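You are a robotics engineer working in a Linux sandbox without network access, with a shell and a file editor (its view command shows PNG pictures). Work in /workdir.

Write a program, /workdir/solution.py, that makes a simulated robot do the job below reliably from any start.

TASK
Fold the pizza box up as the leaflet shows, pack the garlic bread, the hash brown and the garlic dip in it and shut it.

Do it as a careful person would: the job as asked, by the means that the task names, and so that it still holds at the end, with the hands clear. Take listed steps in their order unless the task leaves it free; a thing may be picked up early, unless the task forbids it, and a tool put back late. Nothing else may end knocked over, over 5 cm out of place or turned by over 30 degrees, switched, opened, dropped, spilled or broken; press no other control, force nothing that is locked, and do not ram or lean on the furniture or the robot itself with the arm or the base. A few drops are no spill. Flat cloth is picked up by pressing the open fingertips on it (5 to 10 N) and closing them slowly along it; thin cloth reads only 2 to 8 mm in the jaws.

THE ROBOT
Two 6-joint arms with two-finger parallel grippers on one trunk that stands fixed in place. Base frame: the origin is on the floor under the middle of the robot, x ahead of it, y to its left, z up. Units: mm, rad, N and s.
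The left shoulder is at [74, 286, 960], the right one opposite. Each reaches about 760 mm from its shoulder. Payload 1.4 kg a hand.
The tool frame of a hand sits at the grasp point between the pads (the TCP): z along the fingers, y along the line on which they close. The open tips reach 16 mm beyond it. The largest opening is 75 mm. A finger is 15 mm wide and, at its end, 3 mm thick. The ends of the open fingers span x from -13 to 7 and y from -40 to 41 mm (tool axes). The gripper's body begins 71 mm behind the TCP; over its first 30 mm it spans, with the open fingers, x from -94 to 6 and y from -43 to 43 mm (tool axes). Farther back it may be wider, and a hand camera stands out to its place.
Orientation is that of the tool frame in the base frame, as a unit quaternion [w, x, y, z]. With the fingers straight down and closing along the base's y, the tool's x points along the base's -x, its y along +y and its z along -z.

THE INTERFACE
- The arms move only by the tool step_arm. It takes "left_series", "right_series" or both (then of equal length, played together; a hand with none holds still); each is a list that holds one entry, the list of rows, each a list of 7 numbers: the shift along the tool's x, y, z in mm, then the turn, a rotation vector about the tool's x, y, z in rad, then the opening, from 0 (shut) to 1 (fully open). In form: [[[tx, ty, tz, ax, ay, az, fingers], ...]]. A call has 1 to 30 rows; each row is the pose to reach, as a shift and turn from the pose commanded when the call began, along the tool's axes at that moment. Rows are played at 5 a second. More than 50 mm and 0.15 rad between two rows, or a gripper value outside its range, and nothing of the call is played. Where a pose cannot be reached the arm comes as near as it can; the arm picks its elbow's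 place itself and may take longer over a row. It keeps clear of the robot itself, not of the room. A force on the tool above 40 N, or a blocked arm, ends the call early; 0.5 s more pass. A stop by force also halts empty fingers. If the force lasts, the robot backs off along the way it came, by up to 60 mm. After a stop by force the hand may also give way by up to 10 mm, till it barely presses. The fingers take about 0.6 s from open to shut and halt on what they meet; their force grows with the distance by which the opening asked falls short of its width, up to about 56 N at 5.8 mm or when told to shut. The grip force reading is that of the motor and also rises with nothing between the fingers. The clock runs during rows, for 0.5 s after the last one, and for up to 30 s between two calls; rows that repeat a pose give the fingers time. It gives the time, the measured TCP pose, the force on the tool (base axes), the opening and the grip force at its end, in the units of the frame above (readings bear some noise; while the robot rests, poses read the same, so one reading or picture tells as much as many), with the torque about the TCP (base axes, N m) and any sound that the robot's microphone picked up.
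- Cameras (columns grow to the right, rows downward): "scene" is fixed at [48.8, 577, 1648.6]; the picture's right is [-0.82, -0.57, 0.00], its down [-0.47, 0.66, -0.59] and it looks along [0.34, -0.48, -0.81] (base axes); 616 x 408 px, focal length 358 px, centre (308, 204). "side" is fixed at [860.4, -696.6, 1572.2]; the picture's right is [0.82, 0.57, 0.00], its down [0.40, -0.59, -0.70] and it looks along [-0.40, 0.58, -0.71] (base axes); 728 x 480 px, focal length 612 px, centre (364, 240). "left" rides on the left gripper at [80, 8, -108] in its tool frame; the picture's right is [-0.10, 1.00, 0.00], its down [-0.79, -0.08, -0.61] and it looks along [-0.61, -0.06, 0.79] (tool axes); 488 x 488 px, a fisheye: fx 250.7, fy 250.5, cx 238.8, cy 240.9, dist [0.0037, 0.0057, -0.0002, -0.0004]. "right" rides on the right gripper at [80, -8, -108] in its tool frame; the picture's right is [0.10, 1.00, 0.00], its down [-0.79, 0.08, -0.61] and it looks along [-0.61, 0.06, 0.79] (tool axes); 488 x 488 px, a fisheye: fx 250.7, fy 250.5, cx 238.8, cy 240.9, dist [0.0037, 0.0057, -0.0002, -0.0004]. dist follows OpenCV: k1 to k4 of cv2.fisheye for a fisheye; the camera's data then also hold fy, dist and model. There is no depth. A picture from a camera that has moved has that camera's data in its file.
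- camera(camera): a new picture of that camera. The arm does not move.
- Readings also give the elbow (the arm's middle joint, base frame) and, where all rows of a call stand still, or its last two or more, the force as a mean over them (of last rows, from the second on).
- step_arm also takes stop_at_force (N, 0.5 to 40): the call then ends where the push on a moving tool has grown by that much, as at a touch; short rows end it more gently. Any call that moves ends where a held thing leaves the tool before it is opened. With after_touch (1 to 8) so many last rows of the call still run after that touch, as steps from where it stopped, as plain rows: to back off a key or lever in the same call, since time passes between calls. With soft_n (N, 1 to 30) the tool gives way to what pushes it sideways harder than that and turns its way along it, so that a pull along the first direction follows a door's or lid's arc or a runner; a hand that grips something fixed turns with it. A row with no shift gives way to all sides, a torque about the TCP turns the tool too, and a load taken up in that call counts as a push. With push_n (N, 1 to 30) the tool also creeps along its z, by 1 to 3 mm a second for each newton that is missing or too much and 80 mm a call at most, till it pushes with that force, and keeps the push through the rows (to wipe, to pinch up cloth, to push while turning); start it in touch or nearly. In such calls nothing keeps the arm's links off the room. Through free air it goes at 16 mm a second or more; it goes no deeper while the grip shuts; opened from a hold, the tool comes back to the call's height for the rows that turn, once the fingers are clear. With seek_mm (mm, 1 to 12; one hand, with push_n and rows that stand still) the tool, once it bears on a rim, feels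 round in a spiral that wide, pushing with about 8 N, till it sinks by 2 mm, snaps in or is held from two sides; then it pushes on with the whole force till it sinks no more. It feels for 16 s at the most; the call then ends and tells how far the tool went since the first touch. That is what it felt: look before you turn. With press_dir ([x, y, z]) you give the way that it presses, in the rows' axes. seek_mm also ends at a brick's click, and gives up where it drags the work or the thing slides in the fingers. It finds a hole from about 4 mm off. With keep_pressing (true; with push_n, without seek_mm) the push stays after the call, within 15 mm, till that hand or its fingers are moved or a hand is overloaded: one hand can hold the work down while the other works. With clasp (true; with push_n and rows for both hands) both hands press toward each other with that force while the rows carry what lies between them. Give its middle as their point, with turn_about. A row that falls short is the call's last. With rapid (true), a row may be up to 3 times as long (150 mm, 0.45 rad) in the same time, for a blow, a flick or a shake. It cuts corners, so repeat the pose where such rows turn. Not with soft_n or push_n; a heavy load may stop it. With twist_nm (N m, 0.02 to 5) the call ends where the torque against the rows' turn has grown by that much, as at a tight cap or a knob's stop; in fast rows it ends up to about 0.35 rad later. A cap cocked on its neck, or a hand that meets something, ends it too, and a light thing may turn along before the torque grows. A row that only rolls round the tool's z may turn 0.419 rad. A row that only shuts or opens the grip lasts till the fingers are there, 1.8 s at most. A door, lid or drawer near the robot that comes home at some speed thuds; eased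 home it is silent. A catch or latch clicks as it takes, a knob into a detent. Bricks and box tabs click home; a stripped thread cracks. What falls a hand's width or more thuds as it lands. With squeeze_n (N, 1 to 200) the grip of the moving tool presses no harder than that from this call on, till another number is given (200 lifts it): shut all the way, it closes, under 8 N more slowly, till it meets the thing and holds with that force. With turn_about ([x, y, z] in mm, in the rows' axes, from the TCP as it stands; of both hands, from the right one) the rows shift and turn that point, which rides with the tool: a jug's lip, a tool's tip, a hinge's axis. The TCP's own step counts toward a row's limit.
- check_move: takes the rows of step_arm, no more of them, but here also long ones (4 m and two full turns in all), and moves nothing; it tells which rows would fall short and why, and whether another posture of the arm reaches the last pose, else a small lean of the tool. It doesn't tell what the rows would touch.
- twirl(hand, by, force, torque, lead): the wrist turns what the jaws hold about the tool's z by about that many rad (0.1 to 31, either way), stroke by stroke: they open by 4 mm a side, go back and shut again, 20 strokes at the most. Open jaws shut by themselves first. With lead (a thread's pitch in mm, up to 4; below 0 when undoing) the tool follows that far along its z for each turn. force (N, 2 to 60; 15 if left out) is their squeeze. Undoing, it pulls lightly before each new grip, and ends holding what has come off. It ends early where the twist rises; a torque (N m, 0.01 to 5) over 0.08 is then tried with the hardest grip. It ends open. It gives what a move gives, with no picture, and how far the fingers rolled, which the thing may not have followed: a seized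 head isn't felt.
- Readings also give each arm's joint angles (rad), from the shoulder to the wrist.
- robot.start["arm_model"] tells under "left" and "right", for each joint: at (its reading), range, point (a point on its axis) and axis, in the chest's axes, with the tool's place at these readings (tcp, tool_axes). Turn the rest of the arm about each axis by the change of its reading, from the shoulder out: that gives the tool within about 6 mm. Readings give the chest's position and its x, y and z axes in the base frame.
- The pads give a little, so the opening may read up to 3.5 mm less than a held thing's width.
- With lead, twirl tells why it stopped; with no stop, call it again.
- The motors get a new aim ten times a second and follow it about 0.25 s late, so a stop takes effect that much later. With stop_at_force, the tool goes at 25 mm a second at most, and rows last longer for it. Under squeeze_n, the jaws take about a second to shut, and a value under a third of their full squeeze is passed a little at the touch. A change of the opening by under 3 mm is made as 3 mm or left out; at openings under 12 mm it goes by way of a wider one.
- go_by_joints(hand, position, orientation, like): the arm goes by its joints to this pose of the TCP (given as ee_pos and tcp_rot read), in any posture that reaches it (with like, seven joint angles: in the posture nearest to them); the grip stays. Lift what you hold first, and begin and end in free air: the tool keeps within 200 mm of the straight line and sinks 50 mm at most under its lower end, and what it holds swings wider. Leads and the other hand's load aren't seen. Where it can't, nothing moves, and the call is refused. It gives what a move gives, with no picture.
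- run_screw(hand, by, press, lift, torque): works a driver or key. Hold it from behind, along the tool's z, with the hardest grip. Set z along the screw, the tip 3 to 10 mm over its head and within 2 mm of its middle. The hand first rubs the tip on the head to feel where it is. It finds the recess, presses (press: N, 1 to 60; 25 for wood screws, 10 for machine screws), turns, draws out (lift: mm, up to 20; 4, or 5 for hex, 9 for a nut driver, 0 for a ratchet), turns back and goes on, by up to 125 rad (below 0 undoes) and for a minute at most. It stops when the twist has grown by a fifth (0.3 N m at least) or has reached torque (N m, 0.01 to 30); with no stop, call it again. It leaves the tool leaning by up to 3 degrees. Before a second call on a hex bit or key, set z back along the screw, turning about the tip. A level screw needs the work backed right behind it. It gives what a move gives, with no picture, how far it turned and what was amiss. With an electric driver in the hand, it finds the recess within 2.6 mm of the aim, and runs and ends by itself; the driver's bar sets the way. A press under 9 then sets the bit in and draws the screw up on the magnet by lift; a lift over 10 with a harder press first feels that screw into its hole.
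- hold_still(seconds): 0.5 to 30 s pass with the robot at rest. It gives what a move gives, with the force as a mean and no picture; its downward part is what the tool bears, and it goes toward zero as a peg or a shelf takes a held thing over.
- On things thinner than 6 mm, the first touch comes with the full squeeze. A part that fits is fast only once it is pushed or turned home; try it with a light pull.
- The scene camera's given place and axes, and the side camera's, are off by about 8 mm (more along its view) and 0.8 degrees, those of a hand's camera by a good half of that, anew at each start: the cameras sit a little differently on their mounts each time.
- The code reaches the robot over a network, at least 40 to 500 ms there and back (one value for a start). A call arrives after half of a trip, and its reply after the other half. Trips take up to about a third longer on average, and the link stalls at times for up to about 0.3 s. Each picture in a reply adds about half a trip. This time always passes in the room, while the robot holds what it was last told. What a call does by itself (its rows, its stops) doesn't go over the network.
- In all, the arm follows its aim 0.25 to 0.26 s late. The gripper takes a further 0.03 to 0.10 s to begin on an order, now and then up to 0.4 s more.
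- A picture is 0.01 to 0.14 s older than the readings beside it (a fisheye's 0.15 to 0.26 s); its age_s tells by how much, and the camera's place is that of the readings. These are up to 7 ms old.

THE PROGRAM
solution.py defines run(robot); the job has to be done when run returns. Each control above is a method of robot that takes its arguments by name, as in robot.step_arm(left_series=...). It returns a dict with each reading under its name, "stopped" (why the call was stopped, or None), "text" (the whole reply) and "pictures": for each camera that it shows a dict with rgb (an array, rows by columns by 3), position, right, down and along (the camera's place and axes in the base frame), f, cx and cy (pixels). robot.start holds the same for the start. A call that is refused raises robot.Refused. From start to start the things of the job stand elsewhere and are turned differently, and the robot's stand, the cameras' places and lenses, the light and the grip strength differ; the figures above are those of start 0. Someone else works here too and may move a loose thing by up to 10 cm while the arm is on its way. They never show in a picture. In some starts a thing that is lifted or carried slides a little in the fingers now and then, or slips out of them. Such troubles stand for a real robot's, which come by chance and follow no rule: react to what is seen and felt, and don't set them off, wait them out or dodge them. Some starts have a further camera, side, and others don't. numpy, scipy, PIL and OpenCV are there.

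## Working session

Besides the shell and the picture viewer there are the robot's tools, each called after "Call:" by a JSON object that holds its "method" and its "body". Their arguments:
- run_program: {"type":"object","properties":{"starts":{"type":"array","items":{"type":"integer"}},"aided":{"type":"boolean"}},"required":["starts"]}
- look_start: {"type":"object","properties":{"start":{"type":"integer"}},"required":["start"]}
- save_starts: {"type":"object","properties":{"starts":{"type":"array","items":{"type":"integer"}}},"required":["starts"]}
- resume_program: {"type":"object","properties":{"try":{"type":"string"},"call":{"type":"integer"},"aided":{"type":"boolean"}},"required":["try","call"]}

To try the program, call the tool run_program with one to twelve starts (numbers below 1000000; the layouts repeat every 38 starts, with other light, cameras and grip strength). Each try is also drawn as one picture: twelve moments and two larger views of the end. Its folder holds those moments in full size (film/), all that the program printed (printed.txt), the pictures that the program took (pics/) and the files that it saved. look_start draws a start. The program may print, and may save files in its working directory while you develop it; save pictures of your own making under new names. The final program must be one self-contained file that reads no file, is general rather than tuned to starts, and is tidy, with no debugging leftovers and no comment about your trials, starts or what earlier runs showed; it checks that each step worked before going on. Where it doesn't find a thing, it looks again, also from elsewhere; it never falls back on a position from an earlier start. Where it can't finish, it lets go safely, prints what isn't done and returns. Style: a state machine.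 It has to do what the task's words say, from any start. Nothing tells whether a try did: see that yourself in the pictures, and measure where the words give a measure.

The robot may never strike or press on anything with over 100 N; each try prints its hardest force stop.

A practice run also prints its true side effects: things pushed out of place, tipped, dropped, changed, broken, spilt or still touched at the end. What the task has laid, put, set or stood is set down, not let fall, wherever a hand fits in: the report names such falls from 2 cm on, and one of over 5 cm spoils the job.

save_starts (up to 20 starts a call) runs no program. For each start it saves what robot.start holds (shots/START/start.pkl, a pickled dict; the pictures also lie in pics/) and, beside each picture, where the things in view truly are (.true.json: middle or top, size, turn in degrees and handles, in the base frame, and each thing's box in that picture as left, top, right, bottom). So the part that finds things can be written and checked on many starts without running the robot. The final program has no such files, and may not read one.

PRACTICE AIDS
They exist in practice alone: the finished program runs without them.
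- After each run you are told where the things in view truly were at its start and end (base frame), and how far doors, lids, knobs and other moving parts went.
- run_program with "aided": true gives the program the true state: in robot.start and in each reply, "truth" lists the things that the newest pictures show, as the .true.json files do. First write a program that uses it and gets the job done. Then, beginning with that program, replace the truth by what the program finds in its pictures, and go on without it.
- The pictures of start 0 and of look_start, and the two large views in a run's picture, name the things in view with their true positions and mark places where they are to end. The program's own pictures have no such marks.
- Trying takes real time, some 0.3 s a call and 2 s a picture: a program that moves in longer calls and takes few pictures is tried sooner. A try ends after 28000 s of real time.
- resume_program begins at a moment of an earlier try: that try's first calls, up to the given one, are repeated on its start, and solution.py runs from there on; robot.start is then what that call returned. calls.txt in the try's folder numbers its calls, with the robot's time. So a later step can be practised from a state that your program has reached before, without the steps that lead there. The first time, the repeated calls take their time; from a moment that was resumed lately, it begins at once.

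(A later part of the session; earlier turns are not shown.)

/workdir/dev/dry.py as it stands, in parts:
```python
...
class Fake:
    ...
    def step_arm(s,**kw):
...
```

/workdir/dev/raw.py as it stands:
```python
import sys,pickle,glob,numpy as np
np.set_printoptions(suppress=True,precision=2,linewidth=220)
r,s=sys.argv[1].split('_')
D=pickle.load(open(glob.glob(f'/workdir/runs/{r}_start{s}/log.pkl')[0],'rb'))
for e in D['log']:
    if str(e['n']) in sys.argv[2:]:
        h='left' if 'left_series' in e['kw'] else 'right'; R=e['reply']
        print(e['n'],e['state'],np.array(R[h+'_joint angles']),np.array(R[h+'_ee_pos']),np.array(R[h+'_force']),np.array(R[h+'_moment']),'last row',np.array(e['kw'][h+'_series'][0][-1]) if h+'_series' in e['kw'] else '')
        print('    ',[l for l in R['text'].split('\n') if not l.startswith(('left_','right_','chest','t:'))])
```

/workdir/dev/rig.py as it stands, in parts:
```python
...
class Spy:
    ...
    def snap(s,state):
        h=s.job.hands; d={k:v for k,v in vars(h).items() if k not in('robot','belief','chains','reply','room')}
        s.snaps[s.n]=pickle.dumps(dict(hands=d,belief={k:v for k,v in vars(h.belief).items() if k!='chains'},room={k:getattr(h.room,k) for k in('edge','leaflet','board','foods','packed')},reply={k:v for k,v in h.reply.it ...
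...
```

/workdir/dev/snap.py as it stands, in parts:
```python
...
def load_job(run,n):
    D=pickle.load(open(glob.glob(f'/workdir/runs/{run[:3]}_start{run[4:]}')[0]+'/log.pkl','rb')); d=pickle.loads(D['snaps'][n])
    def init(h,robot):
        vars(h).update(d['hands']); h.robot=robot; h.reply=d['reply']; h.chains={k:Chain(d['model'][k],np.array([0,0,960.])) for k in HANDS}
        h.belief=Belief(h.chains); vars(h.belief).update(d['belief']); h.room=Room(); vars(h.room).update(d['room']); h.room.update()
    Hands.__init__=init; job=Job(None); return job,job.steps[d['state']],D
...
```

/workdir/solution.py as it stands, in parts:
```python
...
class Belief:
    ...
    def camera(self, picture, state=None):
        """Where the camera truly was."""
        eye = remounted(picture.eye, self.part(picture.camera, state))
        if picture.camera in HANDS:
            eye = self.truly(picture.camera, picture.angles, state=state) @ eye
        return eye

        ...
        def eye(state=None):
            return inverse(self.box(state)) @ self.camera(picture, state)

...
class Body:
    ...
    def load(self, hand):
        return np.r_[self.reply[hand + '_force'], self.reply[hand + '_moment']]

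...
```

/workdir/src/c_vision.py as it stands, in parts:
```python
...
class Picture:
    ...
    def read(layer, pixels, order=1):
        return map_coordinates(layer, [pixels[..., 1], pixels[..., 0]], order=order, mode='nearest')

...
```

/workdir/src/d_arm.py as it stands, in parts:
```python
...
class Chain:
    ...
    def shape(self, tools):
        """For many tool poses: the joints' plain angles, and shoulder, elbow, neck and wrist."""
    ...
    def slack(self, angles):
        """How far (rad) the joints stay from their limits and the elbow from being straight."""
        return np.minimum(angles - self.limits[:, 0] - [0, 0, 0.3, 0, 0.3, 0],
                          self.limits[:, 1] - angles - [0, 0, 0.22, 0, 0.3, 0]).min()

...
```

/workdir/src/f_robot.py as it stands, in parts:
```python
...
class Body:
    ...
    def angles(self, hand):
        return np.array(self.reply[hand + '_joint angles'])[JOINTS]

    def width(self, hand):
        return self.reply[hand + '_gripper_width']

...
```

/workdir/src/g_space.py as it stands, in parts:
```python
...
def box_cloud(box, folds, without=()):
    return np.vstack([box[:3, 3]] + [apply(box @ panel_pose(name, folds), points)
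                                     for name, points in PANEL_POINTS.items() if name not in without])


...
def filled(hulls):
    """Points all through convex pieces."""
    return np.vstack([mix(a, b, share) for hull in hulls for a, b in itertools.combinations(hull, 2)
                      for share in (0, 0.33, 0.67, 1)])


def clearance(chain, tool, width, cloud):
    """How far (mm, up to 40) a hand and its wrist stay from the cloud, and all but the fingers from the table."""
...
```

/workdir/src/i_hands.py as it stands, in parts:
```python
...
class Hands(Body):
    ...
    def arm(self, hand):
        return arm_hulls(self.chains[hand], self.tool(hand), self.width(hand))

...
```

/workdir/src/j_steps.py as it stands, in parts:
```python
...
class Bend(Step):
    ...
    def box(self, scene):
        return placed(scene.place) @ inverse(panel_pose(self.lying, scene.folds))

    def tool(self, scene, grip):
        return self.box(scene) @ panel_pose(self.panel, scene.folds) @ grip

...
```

```bash
cd /workdir && cat dev/mk; cat dev/rig.py 2>/dev/null | head -150; cat dev/tip.py; cat runs/074_start380/calls.txt | sed -n 58,66p | cut -c1-200
```

```text
#!/bin/bash
# dev/mk final | dev/mk [-s "stop state"] [-v] [run call]
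cd /workdir
if [ "$1" = final ]; then cat src/*.py > solution.py; exit; fi
cat src/*.py dev/rig.py > solution.py
while true; do case "$1" in
 -s) echo "STOP_AT='$2'" >> solution.py; shift 2;;
 -v) echo "VERBOSE=True" >> solution.py; shift;;
 -x) cat "$2" >> solution.py; shift 2;;
 *) break;; esac; done
if [ -n "$1" ]; then python3 - "$1" "$2" >> solution.py <<'P'
import sys,pickle,base64,zlib,glob
D=pickle.load(open(glob.glob(f'/workdir/runs/{sys.argv[1]}*/log.pkl')[0],'rb')); n=int(sys.argv[2])
print('RESUME=',(n,base64.b64encode(zlib.compress(D['snaps'][n]))))
P
fi


# ---------------- dev rig: only logs; the job does not use the truth ----------------
import pickle,os,time,zlib,base64,traceback
np.set_printoptions(suppress=True,precision=1,linewidth=200)
TN={'left side':'side-','right side':'side+','left front ear':'front ear-','right front ear':'front ear+','left back ear':'back ear-','right back ear':'back ear+','front wall':'front','wall top':'top','inner wall':'inner','back wall':'back','lid':'lid','lid flap':'flap','left lid wing':'wing-','right lid wing':'wing+'}
SHORT=lambda k:k.replace('front ear','fe').replace('back ear','be').replace('side','s').replace('wing','w')
class Spy:
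    def __init__(s,robot):
        s.r=robot; s.start=robot.start; s.Refused=robot.Refused; s.log=[]; s.truth={}; s.note(robot.start); s.n=0; s.job=None; s.snaps={}; s.lines=[]; s.looks=[]; s.t=robot.start.get('t',0); s.state=''; s.depth=0; s.aim={}
    def off(s,hand): return apply(inverse(s.aim[hand])@s.job.hands.tool(hand),TIP)-TIP
    def say(s,*a): s.lines.append(' '.join(map(str,a))); open('log.txt','a').write(s.lines[-1]+'\n')
    def snap(s,state):
        h=s.job.hands; d={k:v for k,v in vars(h).items() if k not in('robot','belief','chains','reply','room')}
        s.snaps[s.n]=pickle.dumps(dict(hands=d,belief={k:v for k,v in vars(h.belief).items() if k!='chains'},room={k:getattr(h.room,k) for k in('edge','leaflet','board','foods','packed')},reply={k:v for k,v in h.reply.items() if k not in('pictures','truth')},truth=s.truth,model=s.model,state=state,attempts=dict(s.job.attempts)))
    def note(s,r):
        s.fresh=set()
        for t in r.get('truth') or []: s.truth[t['name']]=t; s.fresh.add(t['name'])
    def __getattr__(s,name):
        def call(**kw):
            r=getattr(s.r,name)(**kw); s.note(r); s.n+=1; s.t=r.get('t',s.t)
            e=dict(n=s.n,name=name,kw=kw,reply={k:v for k,v in r.items() if k not in('pictures','truth')},true=dict(s.truth),state=s.state)
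            for l in r['text'].split('\n'):
                if any(w in l for w in('click','thud','crack','heard','leant')): s.say('   SOUND @%d'%s.n,l[:100])
            if name=='step_arm':
                h='left' if 'left_series' in kw else 'right'; F=np.array(r[h+'_force'])
                if VERBOSE or np.linalg.norm(F)>30: s.say('     @%d %s %d rows w%.1f F'%(s.n,h,len(kw[h+'_series'][0]),r[h+'_gripper_width']),F,s.show())
            s.log.append(e); return r
        return call
    def folds(s): return {v:s.truth['pizza box '+k]['now'] for k,v in TN.items() if 'pizza box '+k in s.truth}
    def place(s): t=s.truth.get('pizza box'); return np.array([*t['centre'][:2],(t['yaw']+270)%360-270,t['tilt']]) if t else np.zeros(4)
    def show(s,names=None): return ' '.join(f'{SHORT(k)}={v:.0f}' for k,v in s.folds().items() if (k in names if names is not None else abs(v)>=2))+' box %.0f %.0f %.0f %.0f'%tuple(s.place())
    def save(s): pickle.dump(dict(log=s.log,snaps=s.snaps,model=s.model,looks=s.looks),open('log.pkl','wb'))
VERBOSE=False; STOP_AT=None
def instrument(spy):
    def wrap(cls,name):
        def deco(f): old=getattr(cls,name); setattr(cls,name,lambda self,*a,**k:f(old,self,*a,**k))
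        return deco
    @wrap(Hands,'recognise')
    def _(old,h,picture,guesses=()):
        b=h.belief; fits=[]; fit0=Belief.fit; prior=dict(state=b.state.copy(),cov=b.covariance.astype(np.float32),folds=dict(b.folds),doubts=dict(b.doubts))
        Belief.fit=lambda *a:(fits.append(fit0(*a)),fits[-1])[1]
        try: ok=old(h,picture,guesses)
        finally: Belief.fit=fit0
        f=max(fits,key=lambda f:f.score); T=spy.folds(); e=b.place()[:3]-spy.place()[:3]
        spy.looks.append(dict(n=spy.n,camera=picture.camera,angles=picture.angles,usable=np.packbits(picture.usable),guesses=list(guesses),ok=ok,share=f.share,count=f.count,true=T,place=spy.place(),held=h.grip is not None,after=dict(b.folds),err=e,**prior))
        off=' '.join('%s %.0f/%.0f'%(SHORT(k),b.folds[k],T[k]) for k in T if abs(b.folds[k]-T[k])>5)
        spy.say('   look @%d %s %s %.2f %d%s'%(spy.n,picture.camera,'ok' if ok else 'NO',f.share,f.count,' wide' if len(fits)>1+len(guesses) else ''),*((e,off) if T else ())); return ok
    @wrap(Step,'choose')
    def _(old,step,moving=None):
        spy.depth+=1; t=time.time()
        try: c=old(step,moving)
        finally: spy.depth-=1
        if not spy.depth:
            m=c and step.hands.margin(step.moments(step.belief.place() if c[1] is None else c[1],**c[0]),-99,step.obstacles())
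            spy.say('   plan',type(step).__name__,*((*c[0].values(),'' if c[1] is None else 'at %s'%c[1][:4],'m%.0f'%m) if c else ('NONE',)),'%.0fs'%(time.time()-t) if time.time()-t>3 else '')
        return c
    @wrap(Body,'trace')
    def _(old,b,hand,stops,**k): spy.aim[hand]=stops[-1].tool; return old(b,hand,stops,**k)
    @wrap(Body,'expect_width')
    def _(old,b,hand,low,high,what): spy.say('   width %s %.1f'%(what,b.width(hand)),b.load(hand)[:3],'off',spy.off(hand),spy.show()); return old(b,hand,low,high,what)
    for cls in (Step,Survey):
        @wrap(cls,'recover')
        def _(old,step): spy.say('   FAIL',sys.exc_info()[1],'|',spy.show()); return old(step)
    @wrap(Job,'advance')
    def _(old,job,state):
        if job.steps[state].done():
            if state=='survey':
                r=job.hands.room; spy.say('   room',r.edge,None if r.leaflet is None else place_of(r.leaflet)[:3],place_of(r.board)[:3],*[(r.foods[k][:2,3]-spy.truth[k]['centre'][:2]) for k in r.foods if k in spy.truth])
            return old(job,state)
        spy.snap(state); spy.state=state
        if state==STOP_AT: raise Failed('dev stop')
        spy.say(f'== {state} #{job.attempts[state]+1:.0f} @{spy.n} t={spy.t:.0f}'); after=old(job,state); spy.say('   ->',spy.show()); spy.save(); return after
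import sys
def run(robot):
    spy=Spy(robot); instrument(spy)
    if 'RESUME' in globals():
        d=pickle.loads(zlib.decompress(base64.b64decode(RESUME[1]))); spy.n=RESUME[0]; spy.truth={**d['truth'],**spy.truth}; spy.model=d['model']
        def init(h,robot):
            vars(h).update(d['hands']); h.robot=robot; h.reply=d['reply']; h.chains={k:Chain(spy.model[k],np.array([0,0,960.])) for k in HANDS}
            h.belief=Belief(h.chains); vars(h.belief).update(d['belief']); h.room=Room(); vars(h.room).update(d['room']); h.room.update()
        Hands.__init__=init; job=Job(spy); job.attempts.update({k:v for k,v in d['attempts'].items() if k!=d['state']}); job.steps['survey'].finished=True
        first=job.advance; job.states=job.states[job.states.index(d['state']):]
    else: spy.model=robot.start['arm_model']; job=Job(spy)
    spy.job=job
    try:
        job.run(); job.hands.picture('scene'); spy.say('END t=%.0f'%spy.t,spy.show(),*[apply(inverse(placed(at(*spy.place()[:3]))),spy.truth[k]['centre']) for k in FOODS if k in spy.truth])
    except Exception: spy.say('CRASH',traceback.format_exc()); print('CRASH')
    finally: spy.save()
"""tip.py run_start from to : believed fingertip (middle) in the believed box frame, and ordered one"""
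exec(open('/workdir/dev/lib.py').read())
r,s=sys.argv[1].split('_'); a,b=int(sys.argv[2]),int(sys.argv[3])
D=pickle.load(open((glob.glob(f'/workdir/runs/{r}_start{s}/log.pkl') or glob.glob(f'/workdir/runs/{r}*/log.pkl'))[0],'rb'))
ch={k:Chain(D['model'][k],np.array([0,0,960.])) for k in HANDS}; B=Belief(ch)
for e in D['log']:
    if a<=e['n']<=b and e['name']!='camera':
        L=[l for l in D['looks'] if l['n']>e['n']]; P=[l for l in D['looks'] if l['n']<e['n']][-1]
        B.state=(L[0] if L else P)['state'].copy(); R=e['reply']; T=e['true']['pizza box']; out=[]
        box=placed(at(*(np.r_[T['centre'][:2],T['yaw']]+P['err'])))
        for h in HANDS:
            if h+'_series' in e['kw'] or e['name']=='hold_still':
                ang=np.array(R[h+'_joint angles'])[JOINTS]; load=np.r_[R[h+'_force'],R[h+'_moment']]
                t=inverse(box)@B.truly(h,ang,load)@read_pose(R,h); t0=inverse(box)@B.truly(h,ang)@read_pose(R,h)
                out+=[h,apply(t,TIP),'unloaded',apply(t0,TIP),'z',np.round(t[:3,2],2).tolist(),'w%.1f'%R[h+'_gripper_width'],box[:3,:3].T@load[:3]]
        print(e['n'],*out)
58 114.8 s step_arm
59 115.9 s hold_still
60 116.0 s camera
61 119.6 s step_arm
62 121.8 s step_arm
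63 124.5 s step_arm
64 127.1 s step_arm
65 128.3 s hold_still
66 128.4 s camera
```

```bash
cd /workdir && cat > dev/replay.py <<'E'
"""replay.py run n : writes a solution.py that plays call n of the run row by row, with pictures"""
import sys,pickle,glob
r,s=sys.argv[1].split('_'); n=int(sys.argv[2])
e=[e for e in pickle.load(open(glob.glob(f'/workdir/runs/{r}_start{s}/log.pkl')[0],'rb'))['log'] if e['n']==n][0]
h='left' if 'left_series' in e['kw'] else 'right'
open('/workdir/solution.py','w').write(f'''
import numpy as np
from scipy.spatial.transform import Rotation as R
np.set_printoptions(suppress=True,precision=2,linewidth=200)
rows={e['kw'][h+'_series'][0]!r}; h={h!r}
def P(r):
    T=np.eye(4); T[:3,3]=r[:3]; T[:3,:3]=R.from_rotvec(r[3:6]).as_matrix(); return T
def run(robot):
    last=np.eye(4)
    for k,r in enumerate(rows):
        d=np.linalg.inv(last)@P(r); last=P(r)
        a=robot.step_arm(**{{h+'_series':[[[*d[:3,3].tolist(),*R.from_matrix(d[:3,:3]).as_rotvec().tolist(),r[6]]]]}})
        T={{t['name']:t for t in a.get('truth') or []}}; B=T.get('pizza box',{{}})
        print(k+1,np.array(a[h+'_ee_pos']),np.array(a[h+'_force']),np.array(a[h+'_moment']),a[h+'_gripper_width'],a['stopped'],B.get('centre'),B.get('tilt'),[(n[10:],t['now']) for n,t in T.items() if abs(t.get('now',0))>3])
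        if k>={int(sys.argv[3])}:
            for c in ('scene','side',h):
                if c in robot.start['pictures'] or c!='side':
                    try: robot.camera(camera=c)
                    except Exception as x: pass
        if a['stopped']: break
''')
E
python3 dev/replay.py 074_380 62 5
```

```text
(no output)
```

Call:
{"method": "resume_program", "body": {"try": "074_start380", "call": 61, "aided": true}}

```text
start 380: the program ran to its end; ended at 129 s after 23 calls; force stops 0; side effects: order box front is still touched; order box left front ear is still touched; picture: runs/075_start380/film.png
truly, at the start (base frame, mm): pizza box middle [433.0, 95.0, 741.0], turned 11.0 degrees; garlic bread middle [609.0, -292.0, 760.0], turned -103.0 degrees; pizza box inside top [432.0, 97.0, 743.0], turned 11.0 degrees; hash brown middle [526.0, -255.0, 759.0], turned -113.0 degrees; garlic dip middle [441.0, -250.0, 764.0], turned -95.0 degrees; pizza box left side middle [309.0, 70.0, 741.0], turned to 0.0 degrees (shut 90.0, open 0.0); pizza box left back ear middle [284.0, 198.0, 741.0], turned to 0.0 degrees (shut 90.0, open 0.0); pizza box left front ear middle [336.0, -59.0, 741.0], turned to -0.0 degrees (shut 90.0, open 0.0); pizza box back wall middle [407.0, 223.0, 741.0], turned to -0.0 degrees (shut 90.0, open 0.0); pizza box front wall middle [458.0, -33.0, 741.0], turned to -0.0 degrees (shut 90.0, open 0.0); pizza box wall top middle [464.0, -60.0, 741.0], turned to 0.0 degrees (shut 90.0, open 0.0); pizza box inner wall middle [469.0, -86.0, 741.0], turned to 0.0 degrees (shut 90.0, open 0.0); pizza box right side middle [556.0, 120.0, 741.0], turned to 0.0 degrees (shut 90.0, open 0.0); pizza box left lid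 wing middle [268.0, 327.0, 741.0], turned to 0.0 degrees (shut 90.0, open 0.0); pizza box right back ear middle [530.0, 248.0, 741.0], turned to 0.0 degrees (shut 90.0, open 0.0); pizza box lid middle [382.0, 347.0, 741.0], turned to 0.0 degrees (shut 90.0, open 0.0)
truly, at the end (base frame, mm): pizza box middle [361.0, 461.0, 748.0], turned -21.0 degrees; garlic bread middle [609.0, -292.0, 760.0], turned -103.0 degrees; pizza box inside top [361.0, 463.0, 749.0], turned -21.0 degrees; hash brown middle [526.0, -255.0, 759.0], turned -113.0 degrees; garlic dip middle [441.0, -250.0, 764.0], turned -95.0 degrees; pizza box left front ear middle [211.0, 376.0, 762.0], turned to 11.1 degrees (shut 90.0, open 0.0); pizza box front wall middle [314.0, 339.0, 745.0], turned to -0.0 degrees (shut 90.0, open 0.0); pizza box wall top middle [305.0, 313.0, 744.0], turned to 0.5 degrees (shut 90.0, open 0.0); pizza box inner wall middle [295.0, 288.0, 744.0], turned to -0.0 degrees (shut 90.0, open 0.0); pizza box left side middle [253.0, 501.0, 762.0], turned to 60.2 degrees (shut 90.0, open 0.0); pizza box right front ear middle [431.0, 293.0, 753.0], turned to 0.2 degrees (shut 90.0, open 0.0); pizza box right side middle [478.0, 417.0, 756.0], turned to 0.1 degrees (shut 90.0, open 0.0); pizza box left back ear middle [300.0, 623.0, 765.0], turned to 0.1 degrees (shut 90.0, open 0.0); pizza box back wall middle [407.0, 583.0, 750.0], turned to -1.2 degrees (shut 90.0, open 0.0); pizza box right back ear middle [524.0, 538.0, 759.0], turned to 0.1 degrees (shut 90.0, open 0.0); order board middle [528.0, -266.0, 745.0], turned -107.0 degrees
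truly, parts that move: pizza box left side turns from 90 (shut) to 0 (open) degrees: 0 at the start, -0.1 to 60.2 on the way, 60.2 at the end; pizza box left back ear turns from 90 (shut) to 0 (open) degrees: 0 at the start, 0 to 0.1 on the way, 0.1 at the end; pizza box left front ear turns from 90 (shut) to 0 (open) degrees: -0 at the start, -0 to 44.5 on the way, 11.1 at the end; pizza box back wall turns from 90 (shut) to 0 (open) degrees: -0 at the start, -1.2 to -0 on the way, -1.2 at the end; pizza box front wall turns from 90 (shut) to 0 (open) degrees: -0 at the start, -0.1 to 0.1 on the way, -0 at the end; pizza box wall top turns from 90 (shut) to 0 (open) degrees: 0 at the start, 0 to 0.5 on the way, 0.5 at the end; pizza box inner wall turns from 90 (shut) to 0 (open) degrees: 0 at the start, 0 to 0 on the way, -0 at the end; pizza box right side turns from 90 (shut) to 0 (open) degrees: 0 at the start, 0 to 0.1 on the way, 0.1 at the end
1 [244.  376.1 763.8] [-0.8 -0.5  1.7] [ 0.05 -0.19  0.  ] 41.2 None [412.0, 455.0, 741.0] 0 [('left front ear', 16.5), ('left side', 5.2)]
2 [244.6 375.4 766.5] [-0.8 -0.1  3. ] [-0.08 -0.33 -0.12] 41.2 None [412.0, 455.0, 742.0] 0 [('left front ear', 15.6), ('left side', 10.5)]
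3 [246.4 375.5 768.9] [ 1.8 -0.8 12.6] [ 0.14 -0.66 -0.1 ] 41.2 None [412.0, 455.0, 742.0] 0 [('left front ear', 15.2), ('left side', 16.0)]
4 [247.  374.6 769.8] [ 3.3 -0.8 15.1] [-0.02 -0.73 -0.25] 41.5 None [411.0, 456.0, 742.0] 0 [('left front ear', 12.0), ('left side', 20.5)]
5 [247.  373.2 771.7] [ 6.9  0.3 22.7] [-0.08 -0.96 -0.11] 41.2 None [409.0, 459.0, 742.0] 0 [('left front ear', 11.3), ('left side', 25.8)]
6 [239.6 371.5 775. ] [ 8.4 -0.2 21.2] [-0.15 -0.84  0.06] 41.2 None [396.0, 459.0, 742.0] 0 [('left front ear', 10.8), ('left side', 33.7)]
7 [230.5 371.4 778.6] [ 4.7 -0.4 12.7] [ 0.02 -0.6  -0.08] 41.2 None [380.0, 460.0, 742.0] 0 [('left front ear', 11.0), ('left side', 42.2)]
8 [226.1 371.6 779.1] [ 2.3 -0.5 10.9] [ 0.09 -0.45 -0.08] 41.2 None [369.0, 460.0, 745.0] 2 [('left front ear', 11.1), ('left side', 51.8)]
9 [223.1 370.3 778.6] [1.9 0.4 7.1] [ 0.04 -0.3  -0.05] 41.2 None [361.0, 461.0, 748.0] 4 [('left front ear', 11.1), ('left side', 60.2)]
10 [223.1 370.3 778.5] [1.5 0.8 7.4] [ 0.07 -0.37  0.03] 41.5 None [361.0, 461.0, 748.0] 4 [('left front ear', 11.1), ('left side', 60.2)]
11 [223.1 370.3 778.5] [1.8 0.3 8. ] [ 0.09 -0.34 -0.01] 41.2 None [361.0, 461.0, 748.0] 4 [('left front ear', 11.1), ('left side', 60.2)]
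```

```bash
cd /workdir && dev/lg 074_412 "take the box up" | cut -c1-220; cat runs/074_start412/printed.txt; cat dev/snap.py; cat src/e_*.py
```

```text
== take the box up #1 @233 t=567
   plan TakeBox  m10
   look @236 left ok 0.61 95 [-0.4 -0.1  1.1] top 92/85 inner 89/94
   width side wall 2.2 [-0.1  0.9  0.9] off [-0.2 -1.5 -0.4] s-=89 s+=89 fe-=90 fe+=90 be-=83 be+=83 front=89 top=85 inner=94 back=29 lid=8 box 375 180 -6 0
   -> s-=89 s+=89 fe-=90 fe+=90 be-=83 be+=83 front=89 top=85 inner=94 back=29 lid=8 box 375 180 -6 0
== fold the first wing #1 @237 t=576
   plan FoldWing 157 10 at [ 380.  155. -221.   20.] m6 4s
   plan Carry 350 0  m7
   plan FoldWing 157 10  m6
   width wing- 1.9 [-0.9 -0.1 -0.1] off [-0.9  1.3  0.7] s-=89 s+=89 fe-=90 fe+=90 be-=84 be+=83 front=89 top=85 inner=94 back=29 lid=8 box 380 157 -222 20
   width wing- 1.9 [ 0.4  0.2 -1.2] off [-0.7  0.1  1.2] s-=89 s+=89 fe-=90 fe+=90 be-=83 be+=83 front=89 top=85 inner=94 back=29 lid=8 flap=-10 w-=153 box 378 157 -220 19
   -> s-=89 s+=89 fe-=90 fe+=90 be-=83 be+=83 front=89 top=85 inner=94 back=29 lid=8 w-=91 box 378 158 -221 19
== fold the second wing #1 @248 t=618
   plan FoldWing 157 10 at [ 415.  155. -205.   20.] m10
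   plan Carry 330 0  m10
   plan FoldWing 157 10  m10
   FAIL the right hand has no free way | s-=89 s+=89 fe-=90 fe+=90 be-=83 be+=83 front=89 top=85 inner=94 back=29 lid=8 w-=91 box 416 160 -206 19
   -> s-=89 s+=89 fe-=90 fe+=90 be-=83 be+=83 front=89 top=85 inner=94 back=29 lid=8 w-=91 box 415 160 -206 19
== fold the second wing #2 @253 t=630
   plan FoldWing 157 10  m10
   width wing+ 2.2 [0.2 0.1 0.4] off [-1.1 -0.2  1.4] s-=89 s+=89 fe-=90 fe+=90 be-=83 be+=83 front=89 top=85 inner=94 back=29 lid=8 w-=91 box 415 161 -206 19
   width wing+ 2.2 [0.1 0.6 0.9] off [0.1 0.2 0.3] s-=90 s+=89 fe-=90 fe+=90 be-=84 be+=82 front=89 top=85 inner=94 back=28 lid=8 flap=-14 w-=91 w+=153 box 415 160 -207 19
   -> s-=90 s+=89 fe-=90 fe+=90 be-=84 be+=83 front=89 top=85 inner=94 back=29 lid=7 w-=91 w+=91 box 415 159 -206 19
== put the box down #1 @262 t=661
   plan PutBox at [365. 145. -15.   0.] m10
   plan Carry 350 0  m10
   FAIL the right hand has no free way | s-=90 s+=89 fe-=90 fe+=90 be-=84 be+=83 front=89 top=85 inner=94 back=29 lid=7 w-=91 w+=91 box 415 159 -206 19
   SOUND @264 the left forearm leant on something, up to 8 N
   FAIL the right hand has no free way | s-=90 s+=89 fe-=90 fe+=90 be-=84 be+=83 front=89 top=85 inner=94 back=29 lid=7 w-=91 w+=91 box 416 161 -206 19
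   FAIL the right hand has no free way | s-=90 s+=89 fe-=90 fe+=90 be-=84 be+=83 front=89 top=85 inner=94 back=29 lid=7 w-=91 w+=91 box 416 161 -206 19
END t=676 s-=90 s+=89 fe-=90 fe+=90 be-=84 be+=83 front=89 top=85 inner=94 back=29 lid=7 w-=91 w+=91 box 416 161 -206 19 [-184.5  159.2   20. ] [-233.8  235.3   19. ] [-301.3  287.    24. ]
fold the second wing: the right hand has no free way
put the box down: the right hand has no free way
Giving up: the right arm stopped: right hand out of reach, approached as far as the arm can: row 1 (row 1: the arm would meet the other arm; short by 10.0 mm and 0.122 rad).  Not done: put the box down, fold the flap, set the box ready, pack the garlic bread, pack the hash brown, pack the garlic dip, shut the lid.
exec(open('/workdir/dev/lib.py').read())
def load_job(run,n):
    D=pickle.load(open(glob.glob(f'/workdir/runs/{run[:3]}_start{run[4:]}')[0]+'/log.pkl','rb')); d=pickle.loads(D['snaps'][n])
    def init(h,robot):
        vars(h).update(d['hands']); h.robot=robot; h.reply=d['reply']; h.chains={k:Chain(d['model'][k],np.array([0,0,960.])) for k in HANDS}
        h.belief=Belief(h.chains); vars(h.belief).update(d['belief']); h.room=Room(); vars(h.room).update(d['room']); h.room.update()
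    Hands.__init__=init; job=Job(None); return job,job.steps[d['state']],D
def why(step,place,option):
    M=step.moments(place,**option); h=step.hands
    return [(m.hand[0],round(100*h.belief.slack(m.hand,m.tool)),round(clearance(h.chains[m.hand],m.tool,m.width,np.vstack([step.obstacles(),box_cloud(m.box,m.folds,m.touching)]))),round(h.room.box_margin(m.box,m.folds,m.held)),*([round(m.bears[0]-h.room.edge-6)] if m.bears is not None else [])) for m in M]


# --------------------------------------------------------------------------
# What is known: the box's place and folds, and the errors of arms and cameras
# --------------------------------------------------------------------------

TABLE = 740.0
NO_LOAD = np.zeros(6)


def at(x=0.0, y=0.0, yaw=0.0, tilt=0.0, roll=0.0, rise=0.0):
    """A place of the box, in mm and degrees.  With a tilt, it stands on its front edge."""
    return np.array([x, y, yaw, tilt, roll, rise], float)


def placed(place):
    x, y, yaw, tilt, roll, rise = place
    return pose([x, y, TABLE + rise + (CARD / 2 - FRONT_V) * sind(tilt)], turn(Z, yaw) @ turn(X, tilt) @ turn(Y, roll))


def place_of(box):
    """The inverse of `placed`, with the yaw between -270 and 90."""
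    yaw, tilt, roll = Rotation.from_matrix(box[:3, :3]).as_euler('ZXY', degrees=True)
    place = at(*box[:2, 3], (yaw + 270) % 360 - 270, tilt, roll)
    return place + at(rise=box[2, 3] - placed(place)[2, 3])


class Belief:
    """A Kalman filter.  The table's top is the reference; all else is measured against the box on it."""

    ARM = [8, 8, 8, 1, 1, 1.5, 1, 1, 2.5, 2.5, 2.5]        # the foot's shift and tilt, the joints' offsets
    MOUNT = [5, 5, 5, 0.3, 0.3, 0.3]
    FIXED = [10, 10, 14, 0.8, 0.8, 0.8]
    SPREADS = {'box': [0] * 6, 'left arm': ARM, 'right arm': ARM, 'left': MOUNT, 'right': MOUNT,
               'scene': FIXED, 'side': FIXED}
    NOISE = np.diag(np.square([0.6, 0.6, 0.6, 0.12, 0.12, 0.12]))

    def __init__(self, chains):
        self.chains = chains
        ends = np.cumsum([len(spread) for spread in self.SPREADS.values()])
        self.parts = {name: slice(end - len(spread), end) for (name, spread), end in zip(self.SPREADS.items(), ends)}
        self.state = np.zeros(ends[-1])
        self.covariance = np.diag(np.concatenate(list(self.SPREADS.values())) ** 2)
        self.folds = dict.fromkeys(list(PANELS)[1:], 0.0)
        self.doubts = dict.fromkeys(self.folds, 0.2)

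    def part(self, name, state=None):
        return (self.state if state is None else state)[self.parts[name]]

    def reset(self, name, values, covariance):
        part = self.parts[name]
        self.state[part] = values
        self.covariance[part, :] = self.covariance[:, part] = 0
        self.covariance[part, part] = covariance

    def loosen(self, name, spread):
        part = self.parts[name]
        self.covariance[part, part] += np.diag(np.square(spread, dtype=float))

    def expect_box(self, place, spread=8.0):
        lifted = np.any(place[3:])
        self.reset('box', place, np.diag(np.square([spread, spread, spread / 4, *[2.0 * lifted] * 3])))

    def expect_folds(self, folds, doubt=5.0):
        self.folds = {**self.folds, **folds}
        self.doubts.update(dict.fromkeys(folds, doubt))

    def place(self):
        return self.part('box').copy()

    def box(self, state=None):
        return placed(self.part('box', state))

    def foot(self, hand, state=None):
        errors = self.part(hand + ' arm', state)
        return shifted(np.eye(4), np.r_[errors[:5], 0], self.chains[hand].points[0])

    def joint_errors(self, hand, angles, load, state=None):
        sag = GEAR_GIVE * sum(self.chains[hand].torques(angles, load))
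        return np.radians(self.part(hand + ' arm', state)[5:]) + sag

    def truly(self, hand, angles, load=NO_LOAD, state=None):
        """The pose that takes what is read at these joint angles to where it truly is."""
        chain = self.chains[hand]
        bent = chain.forward(angles + self.joint_errors(hand, angles, load, state))
        return self.foot(hand, state) @ bent @ inverse(chain.forward(angles))

    def order(self, hand, tool, push=NO_LOAD):
        """The pose to command, so that the tool is truly at `tool` while it exerts the load `push`."""
        chain = self.chains[hand]
        angles = chain.solve([inverse(self.foot(hand)) @ tool])[0]
        give = chain.torques(angles, push)[1] / MOTOR_STIFFNESS
        return chain.forward(angles - self.joint_errors(hand, angles, -push) + give)

    def slack(self, hand, tool):
        chain = self.chains[hand]
        return chain.slack(chain.solve([inverse(self.foot(hand)) @ tool])[0] - np.radians(self.part(hand + ' arm')[5:]))

    def camera(self, picture, state=None):
        """Where the camera truly was."""
        eye = remounted(picture.eye, self.part(picture.camera, state))
        if picture.camera in HANDS:
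            eye = self.truly(picture.camera, picture.angles, state=state) @ eye
        return eye

    def slopes(self, measure, names):
        now = measure(self.state)
        slopes = np.zeros((len(now), len(self.state)))
        for name in names:
            for k in range(self.parts[name].start, self.parts[name].stop):
                slopes[:, k] = (measure(self.state + 0.01 * np.eye(len(self.state))[k]) - now) / 0.01
        return slopes

    def fit(self, picture, folds):
        """Fits the box to a picture, beginning at these folds; `accept` then takes the result over."""
        def eye(state=None):
            return inverse(self.box(state)) @ self.camera(picture, state)

        guess = eye()
        slopes = self.slopes(lambda state: shift_between(guess, eye(state), guess[:3, 3]),
                             ['box', picture.camera] + [picture.camera + ' arm'] * (picture.camera in HANDS))
        spread = slopes @ self.covariance @ slopes.T + self.NOISE
        picture.card_warmth = card_warmth(picture, guess, folds)
        fit = Fit(picture, guess, spread, folds, self.doubts)
        gain = self.covariance @ slopes.T @ np.linalg.inv(spread)
        fit.outcome = (self.state + gain @ fit.change[:6],
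                       self.covariance - gain @ (spread - fit.covariance[:6, :6]) @ gain.T)
        return fit

    def accept(self, fit):
        self.state, covariance = fit.outcome
        self.covariance = (covariance + covariance.T) / 2
        self.folds = fit.folds
        self.doubts = {name: max(doubt, np.clip(abs(self.folds[name]) / 4, 0.2, 2.0))
                       for name, doubt in fit.doubts.items()}

    def supposing(self, place):
        """A copy that takes the box to be elsewhere."""
        other = copy.deepcopy(self)
        other.expect_box(place)
        return other
```

View /workdir/runs/074_start412/film.png

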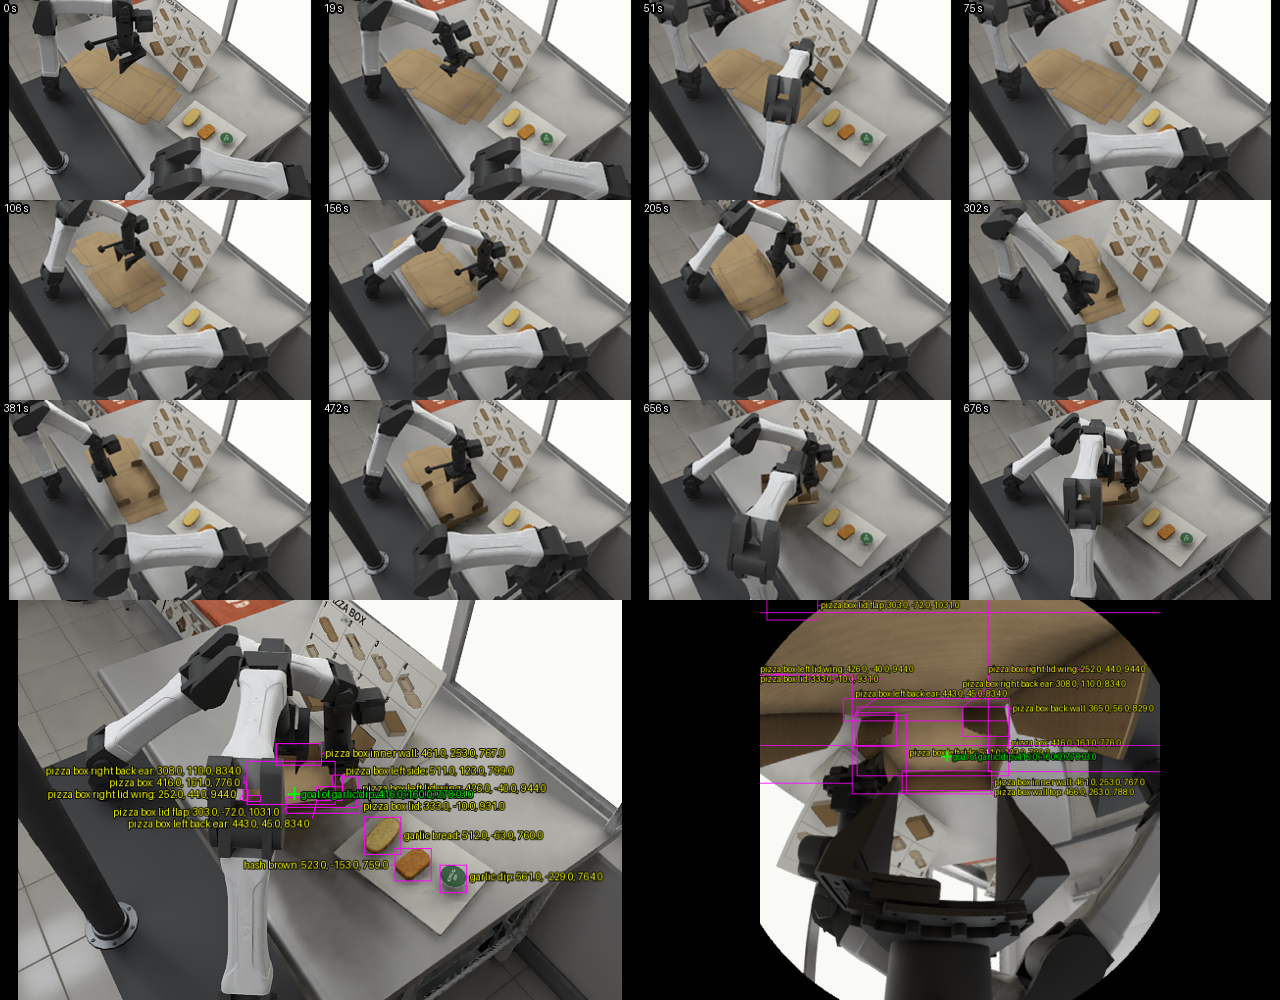

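```bash
cd /workdir && python3 dev/calls.py 074_412 246 270 w+ | cut -c1-150; python3 dev/raw.py 074_412 260 263 264 265; cat > /tmp/t.py <<'E'
exec(open('/workdir/dev/snap.py').read())
for n in (248,253,262):
    job,step,D=load_job('074_412',n); h=job.hands; ch=h.chains['right']; start=h.tool('right')
    cloud=np.vstack([h.room.cloud, box_cloud(h.belief.box(), h.belief.folds), filled(h.arm('left'))])
    print(n,start[:3,3],start[:3,2].round(2),start[:3,0].round(2),'joints',h.angles('right').round(2),'slack',h.belief.slack('right',start),'clear',[clearance(ch,start,h.width('right'),c) for c in (h.room.cloud, box_cloud(h.belief.box(), h.belief.folds), filled(h.arm('left')))])
    print(ch.shape(start[None])[1][0].round(), h.chains['left'].shape(h.tool('left')[None])[1][0].round())
print(ch.limits)
E
python3 /tmp/t.py
```

```text
246 t617 step_arm  right 14 [ 297.  -94. 1091.] w24.0 [ 1.1  0.2 -0.2] w+=1 box 378 158 778 139.0 19 
247 t618 hold_still  w+=1 box 378 158 778 139.0 19 
248 t0 camera right w+=1 box 378 158 778 139.0 19 
249 t622 step_arm  right 10 [ 245. -392.  997.] w74.8 [-0.3 -0.8 -0.6] w+=1 box 379 158 778 139.0 19 
250 t624 step_arm  left 7 [501. 101. 815.] w2.2 [-1.3 -0.3  0.6] w+=1 box 416 160 777 154.0 19 
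251 t628 step_arm  right 11 [ 257.  -54. 1089.] w74.8 [-0.9  0.2 -0.6] w+=1 box 415 160 777 154.0 19 
252 t630 hold_still  w+=1 box 415 160 777 154.0 19 
253 t0 camera right w+=1 box 415 160 777 154.0 19 
254 t634 step_arm  right 15 [ 185.  -39. 1056.] w49.7 [ 0.2 -0.6 -0.2] w+=1 box 415 161 776 154.0 19 
255 t636 hold_still  w+=1 box 415 161 776 154.0 19 
256 t0 camera right w+=1 box 415 161 776 154.0 19 
257 t640 step_arm  right 8 [212.  -7. 992.] w2.2 [0.2 0.1 0.4] w+=1 box 415 161 776 154.0 19 
258 t646 step_arm  right 25 [ 261.  -22. 1002.] w2.2 [-0.6  1.5  0.8] w+=153 box 415 160 777 154.0 19 
259 t656 hold_still  w+=153 box 415 160 777 153.0 19 
260 t660 step_arm  right 14 [ 234.  -29. 1081.] w24.0 [-0.4  0.  -0.5] w+=91 box 415 159 776 154.0 19 
261 t661 hold_still  w+=91 box 415 159 776 154.0 19 
262 t0 camera right w+=91 box 415 159 776 154.0 19 
263 t665 step_arm  right 8 [ 234.  -29. 1082.] w54.0 [-0.4 -0.1 -0.3] w+=91 box 415 159 776 154.0 19 
264 t667 step_arm  right 7 [334.  54. 979.] w75.1 [-0.5 -1.9  0.1] w+=91 box 416 161 776 154.0 19 
265 t669 step_arm  right 8 [336.  53. 980.] w75.1 [-0.5 -1.7 -0.3] w+=91 box 416 161 776 154.0 19 
266 t670 step_arm  right 10 [338.  54. 977.] w75.1 [-1.9 -2.7 -1.5] w+=91 box 416 161 776 154.0 19 
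267 t672 step_arm  right 8 [336.  53. 977.] w75.1 [0.5 0.4 0.3] w+=91 box 416 161 776 154.0 19 
268 t673 step_arm  right 10 [336.  53. 977.] w75.1 [1.1 0.9 0.9] w+=91 box 416 161 776 154.0 19 
269 t674 step_arm  left 7 [501. 100. 815.] w2.2 [0.2 0.9 0.1] w+=91 box 416 161 776 154.0 19 
270 t676 hold_still  w+=91 box 416 161 776 154.0 19 
260 fold the second wing [ 0.97  0.1   0.    1.3   1.38  1.49 -0.07] [ 233.8  -29.2 1081.2] [-0.4  0.  -0.5] [0.03 0.   0.02] last row [ 24.06  32.04 -74.82   0.2   -0.    -1.08   0.32]
     ["right joints allow a turn about the tool's z of: [2.269, -2.094]"]
263 put the box down [ 0.97  0.11  0.    1.3   1.38  1.49 -0.07] [ 234.   -28.9 1082.4] [-0.4 -0.1 -0.3] [ 0.   -0.04 -0.04] last row [ 0.07  0.84  0.64 -0.01  0.    0.    0.72]
     ["right joints allow a turn about the tool's z of: [2.269, -2.094]"]
264 put the box down [ 0.9   0.7   0.    0.86  1.35  1.54 -0.03] [333.8  54.1 979.3] [-0.5 -1.9  0.1] [-0.05  0.02  0.  ] last row [-85.4  -74.58 192.61   0.08   0.15   0.14   1.  ]
     ['right hand out of reach, approached as far as the arm can: row 5 (row 5: the arm would meet the other arm; short by 19.0 mm and 0.017 rad)', "right joints allow a turn about the tool's z of: [2.094, 0.0]", 'the left forearm leant on something, up to 8 N']
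265 put the box down [ 0.9   0.71  0.    0.85  1.35  1.54 -0.04] [335.9  52.9 979.9] [-0.5 -1.7 -0.3] [ 0.01 -0.02 -0.03] last row [ 0.74 -0.37 -1.23  0.    0.    0.    1.  ]
     ["right joints allow a turn about the tool's z of: [2.094, 0.0]"]
248 [ 293.8  -83.2 1097.9] [ 0.3  0.3 -0.9] [-0.6 -0.7 -0.4] joints [ 0.7  0.1  1.2  1.4  1.5 -0.2] slack 0.08267242631123772 clear [40.0, np.float64(34.41814290847395), 40.0]
[[  75. -286.  960.]
 [  88. -273. 1223.]
 [ 252. -118. 1336.]
 [ 273.  -98. 1268.]] [[  78.  291.  960.]
 [ 252.  201. 1137.]
 [ 465.   90. 1060.]
 [ 459.   93.  986.]]
253 [ 248.2  -43.9 1100.4] [ 0.4  0.5 -0.8] [-0.5 -0.6 -0.6] joints [ 0.9 -0.2  1.6  1.1  1.5 -0. ] slack 0.46486372319304414 clear [40.0, np.float64(27.15819521027504), 40.0]
[[  72. -284.  960.]
 [  39. -329. 1218.]
 [ 177. -141. 1313.]
 [ 206. -103. 1256.]] [[  79.  292.  960.]
 [ 281.  210. 1108.]
 [ 510.  117. 1058.]
 [ 509.  118.  984.]]
262 [ 225.   -16.7 1087.8] [ 0.2  0.4 -0.9] [-0.5 -0.8 -0.4] joints [ 1.   0.1  1.3  1.4  1.5 -0.1] slack 0.14957664847366137 clear [40.0, np.float64(32.0078399196683), 40.0]
[[  70. -283.  960.]
 [  81. -266. 1223.]
 [ 202.  -70. 1325.]
 [ 217.  -44. 1257.]] [[  79.  292.  960.]
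 [ 281.  210. 1107.]
 [ 511.  117. 1058.]
 [ 509.  118.  984.]]
[[-2.6  3. ]
 [-1.5  2.1]
 [ 0.   3.1]
 [-1.5  1.5]
 [ 0.   3.1]
 [-2.1  2.1]]
```

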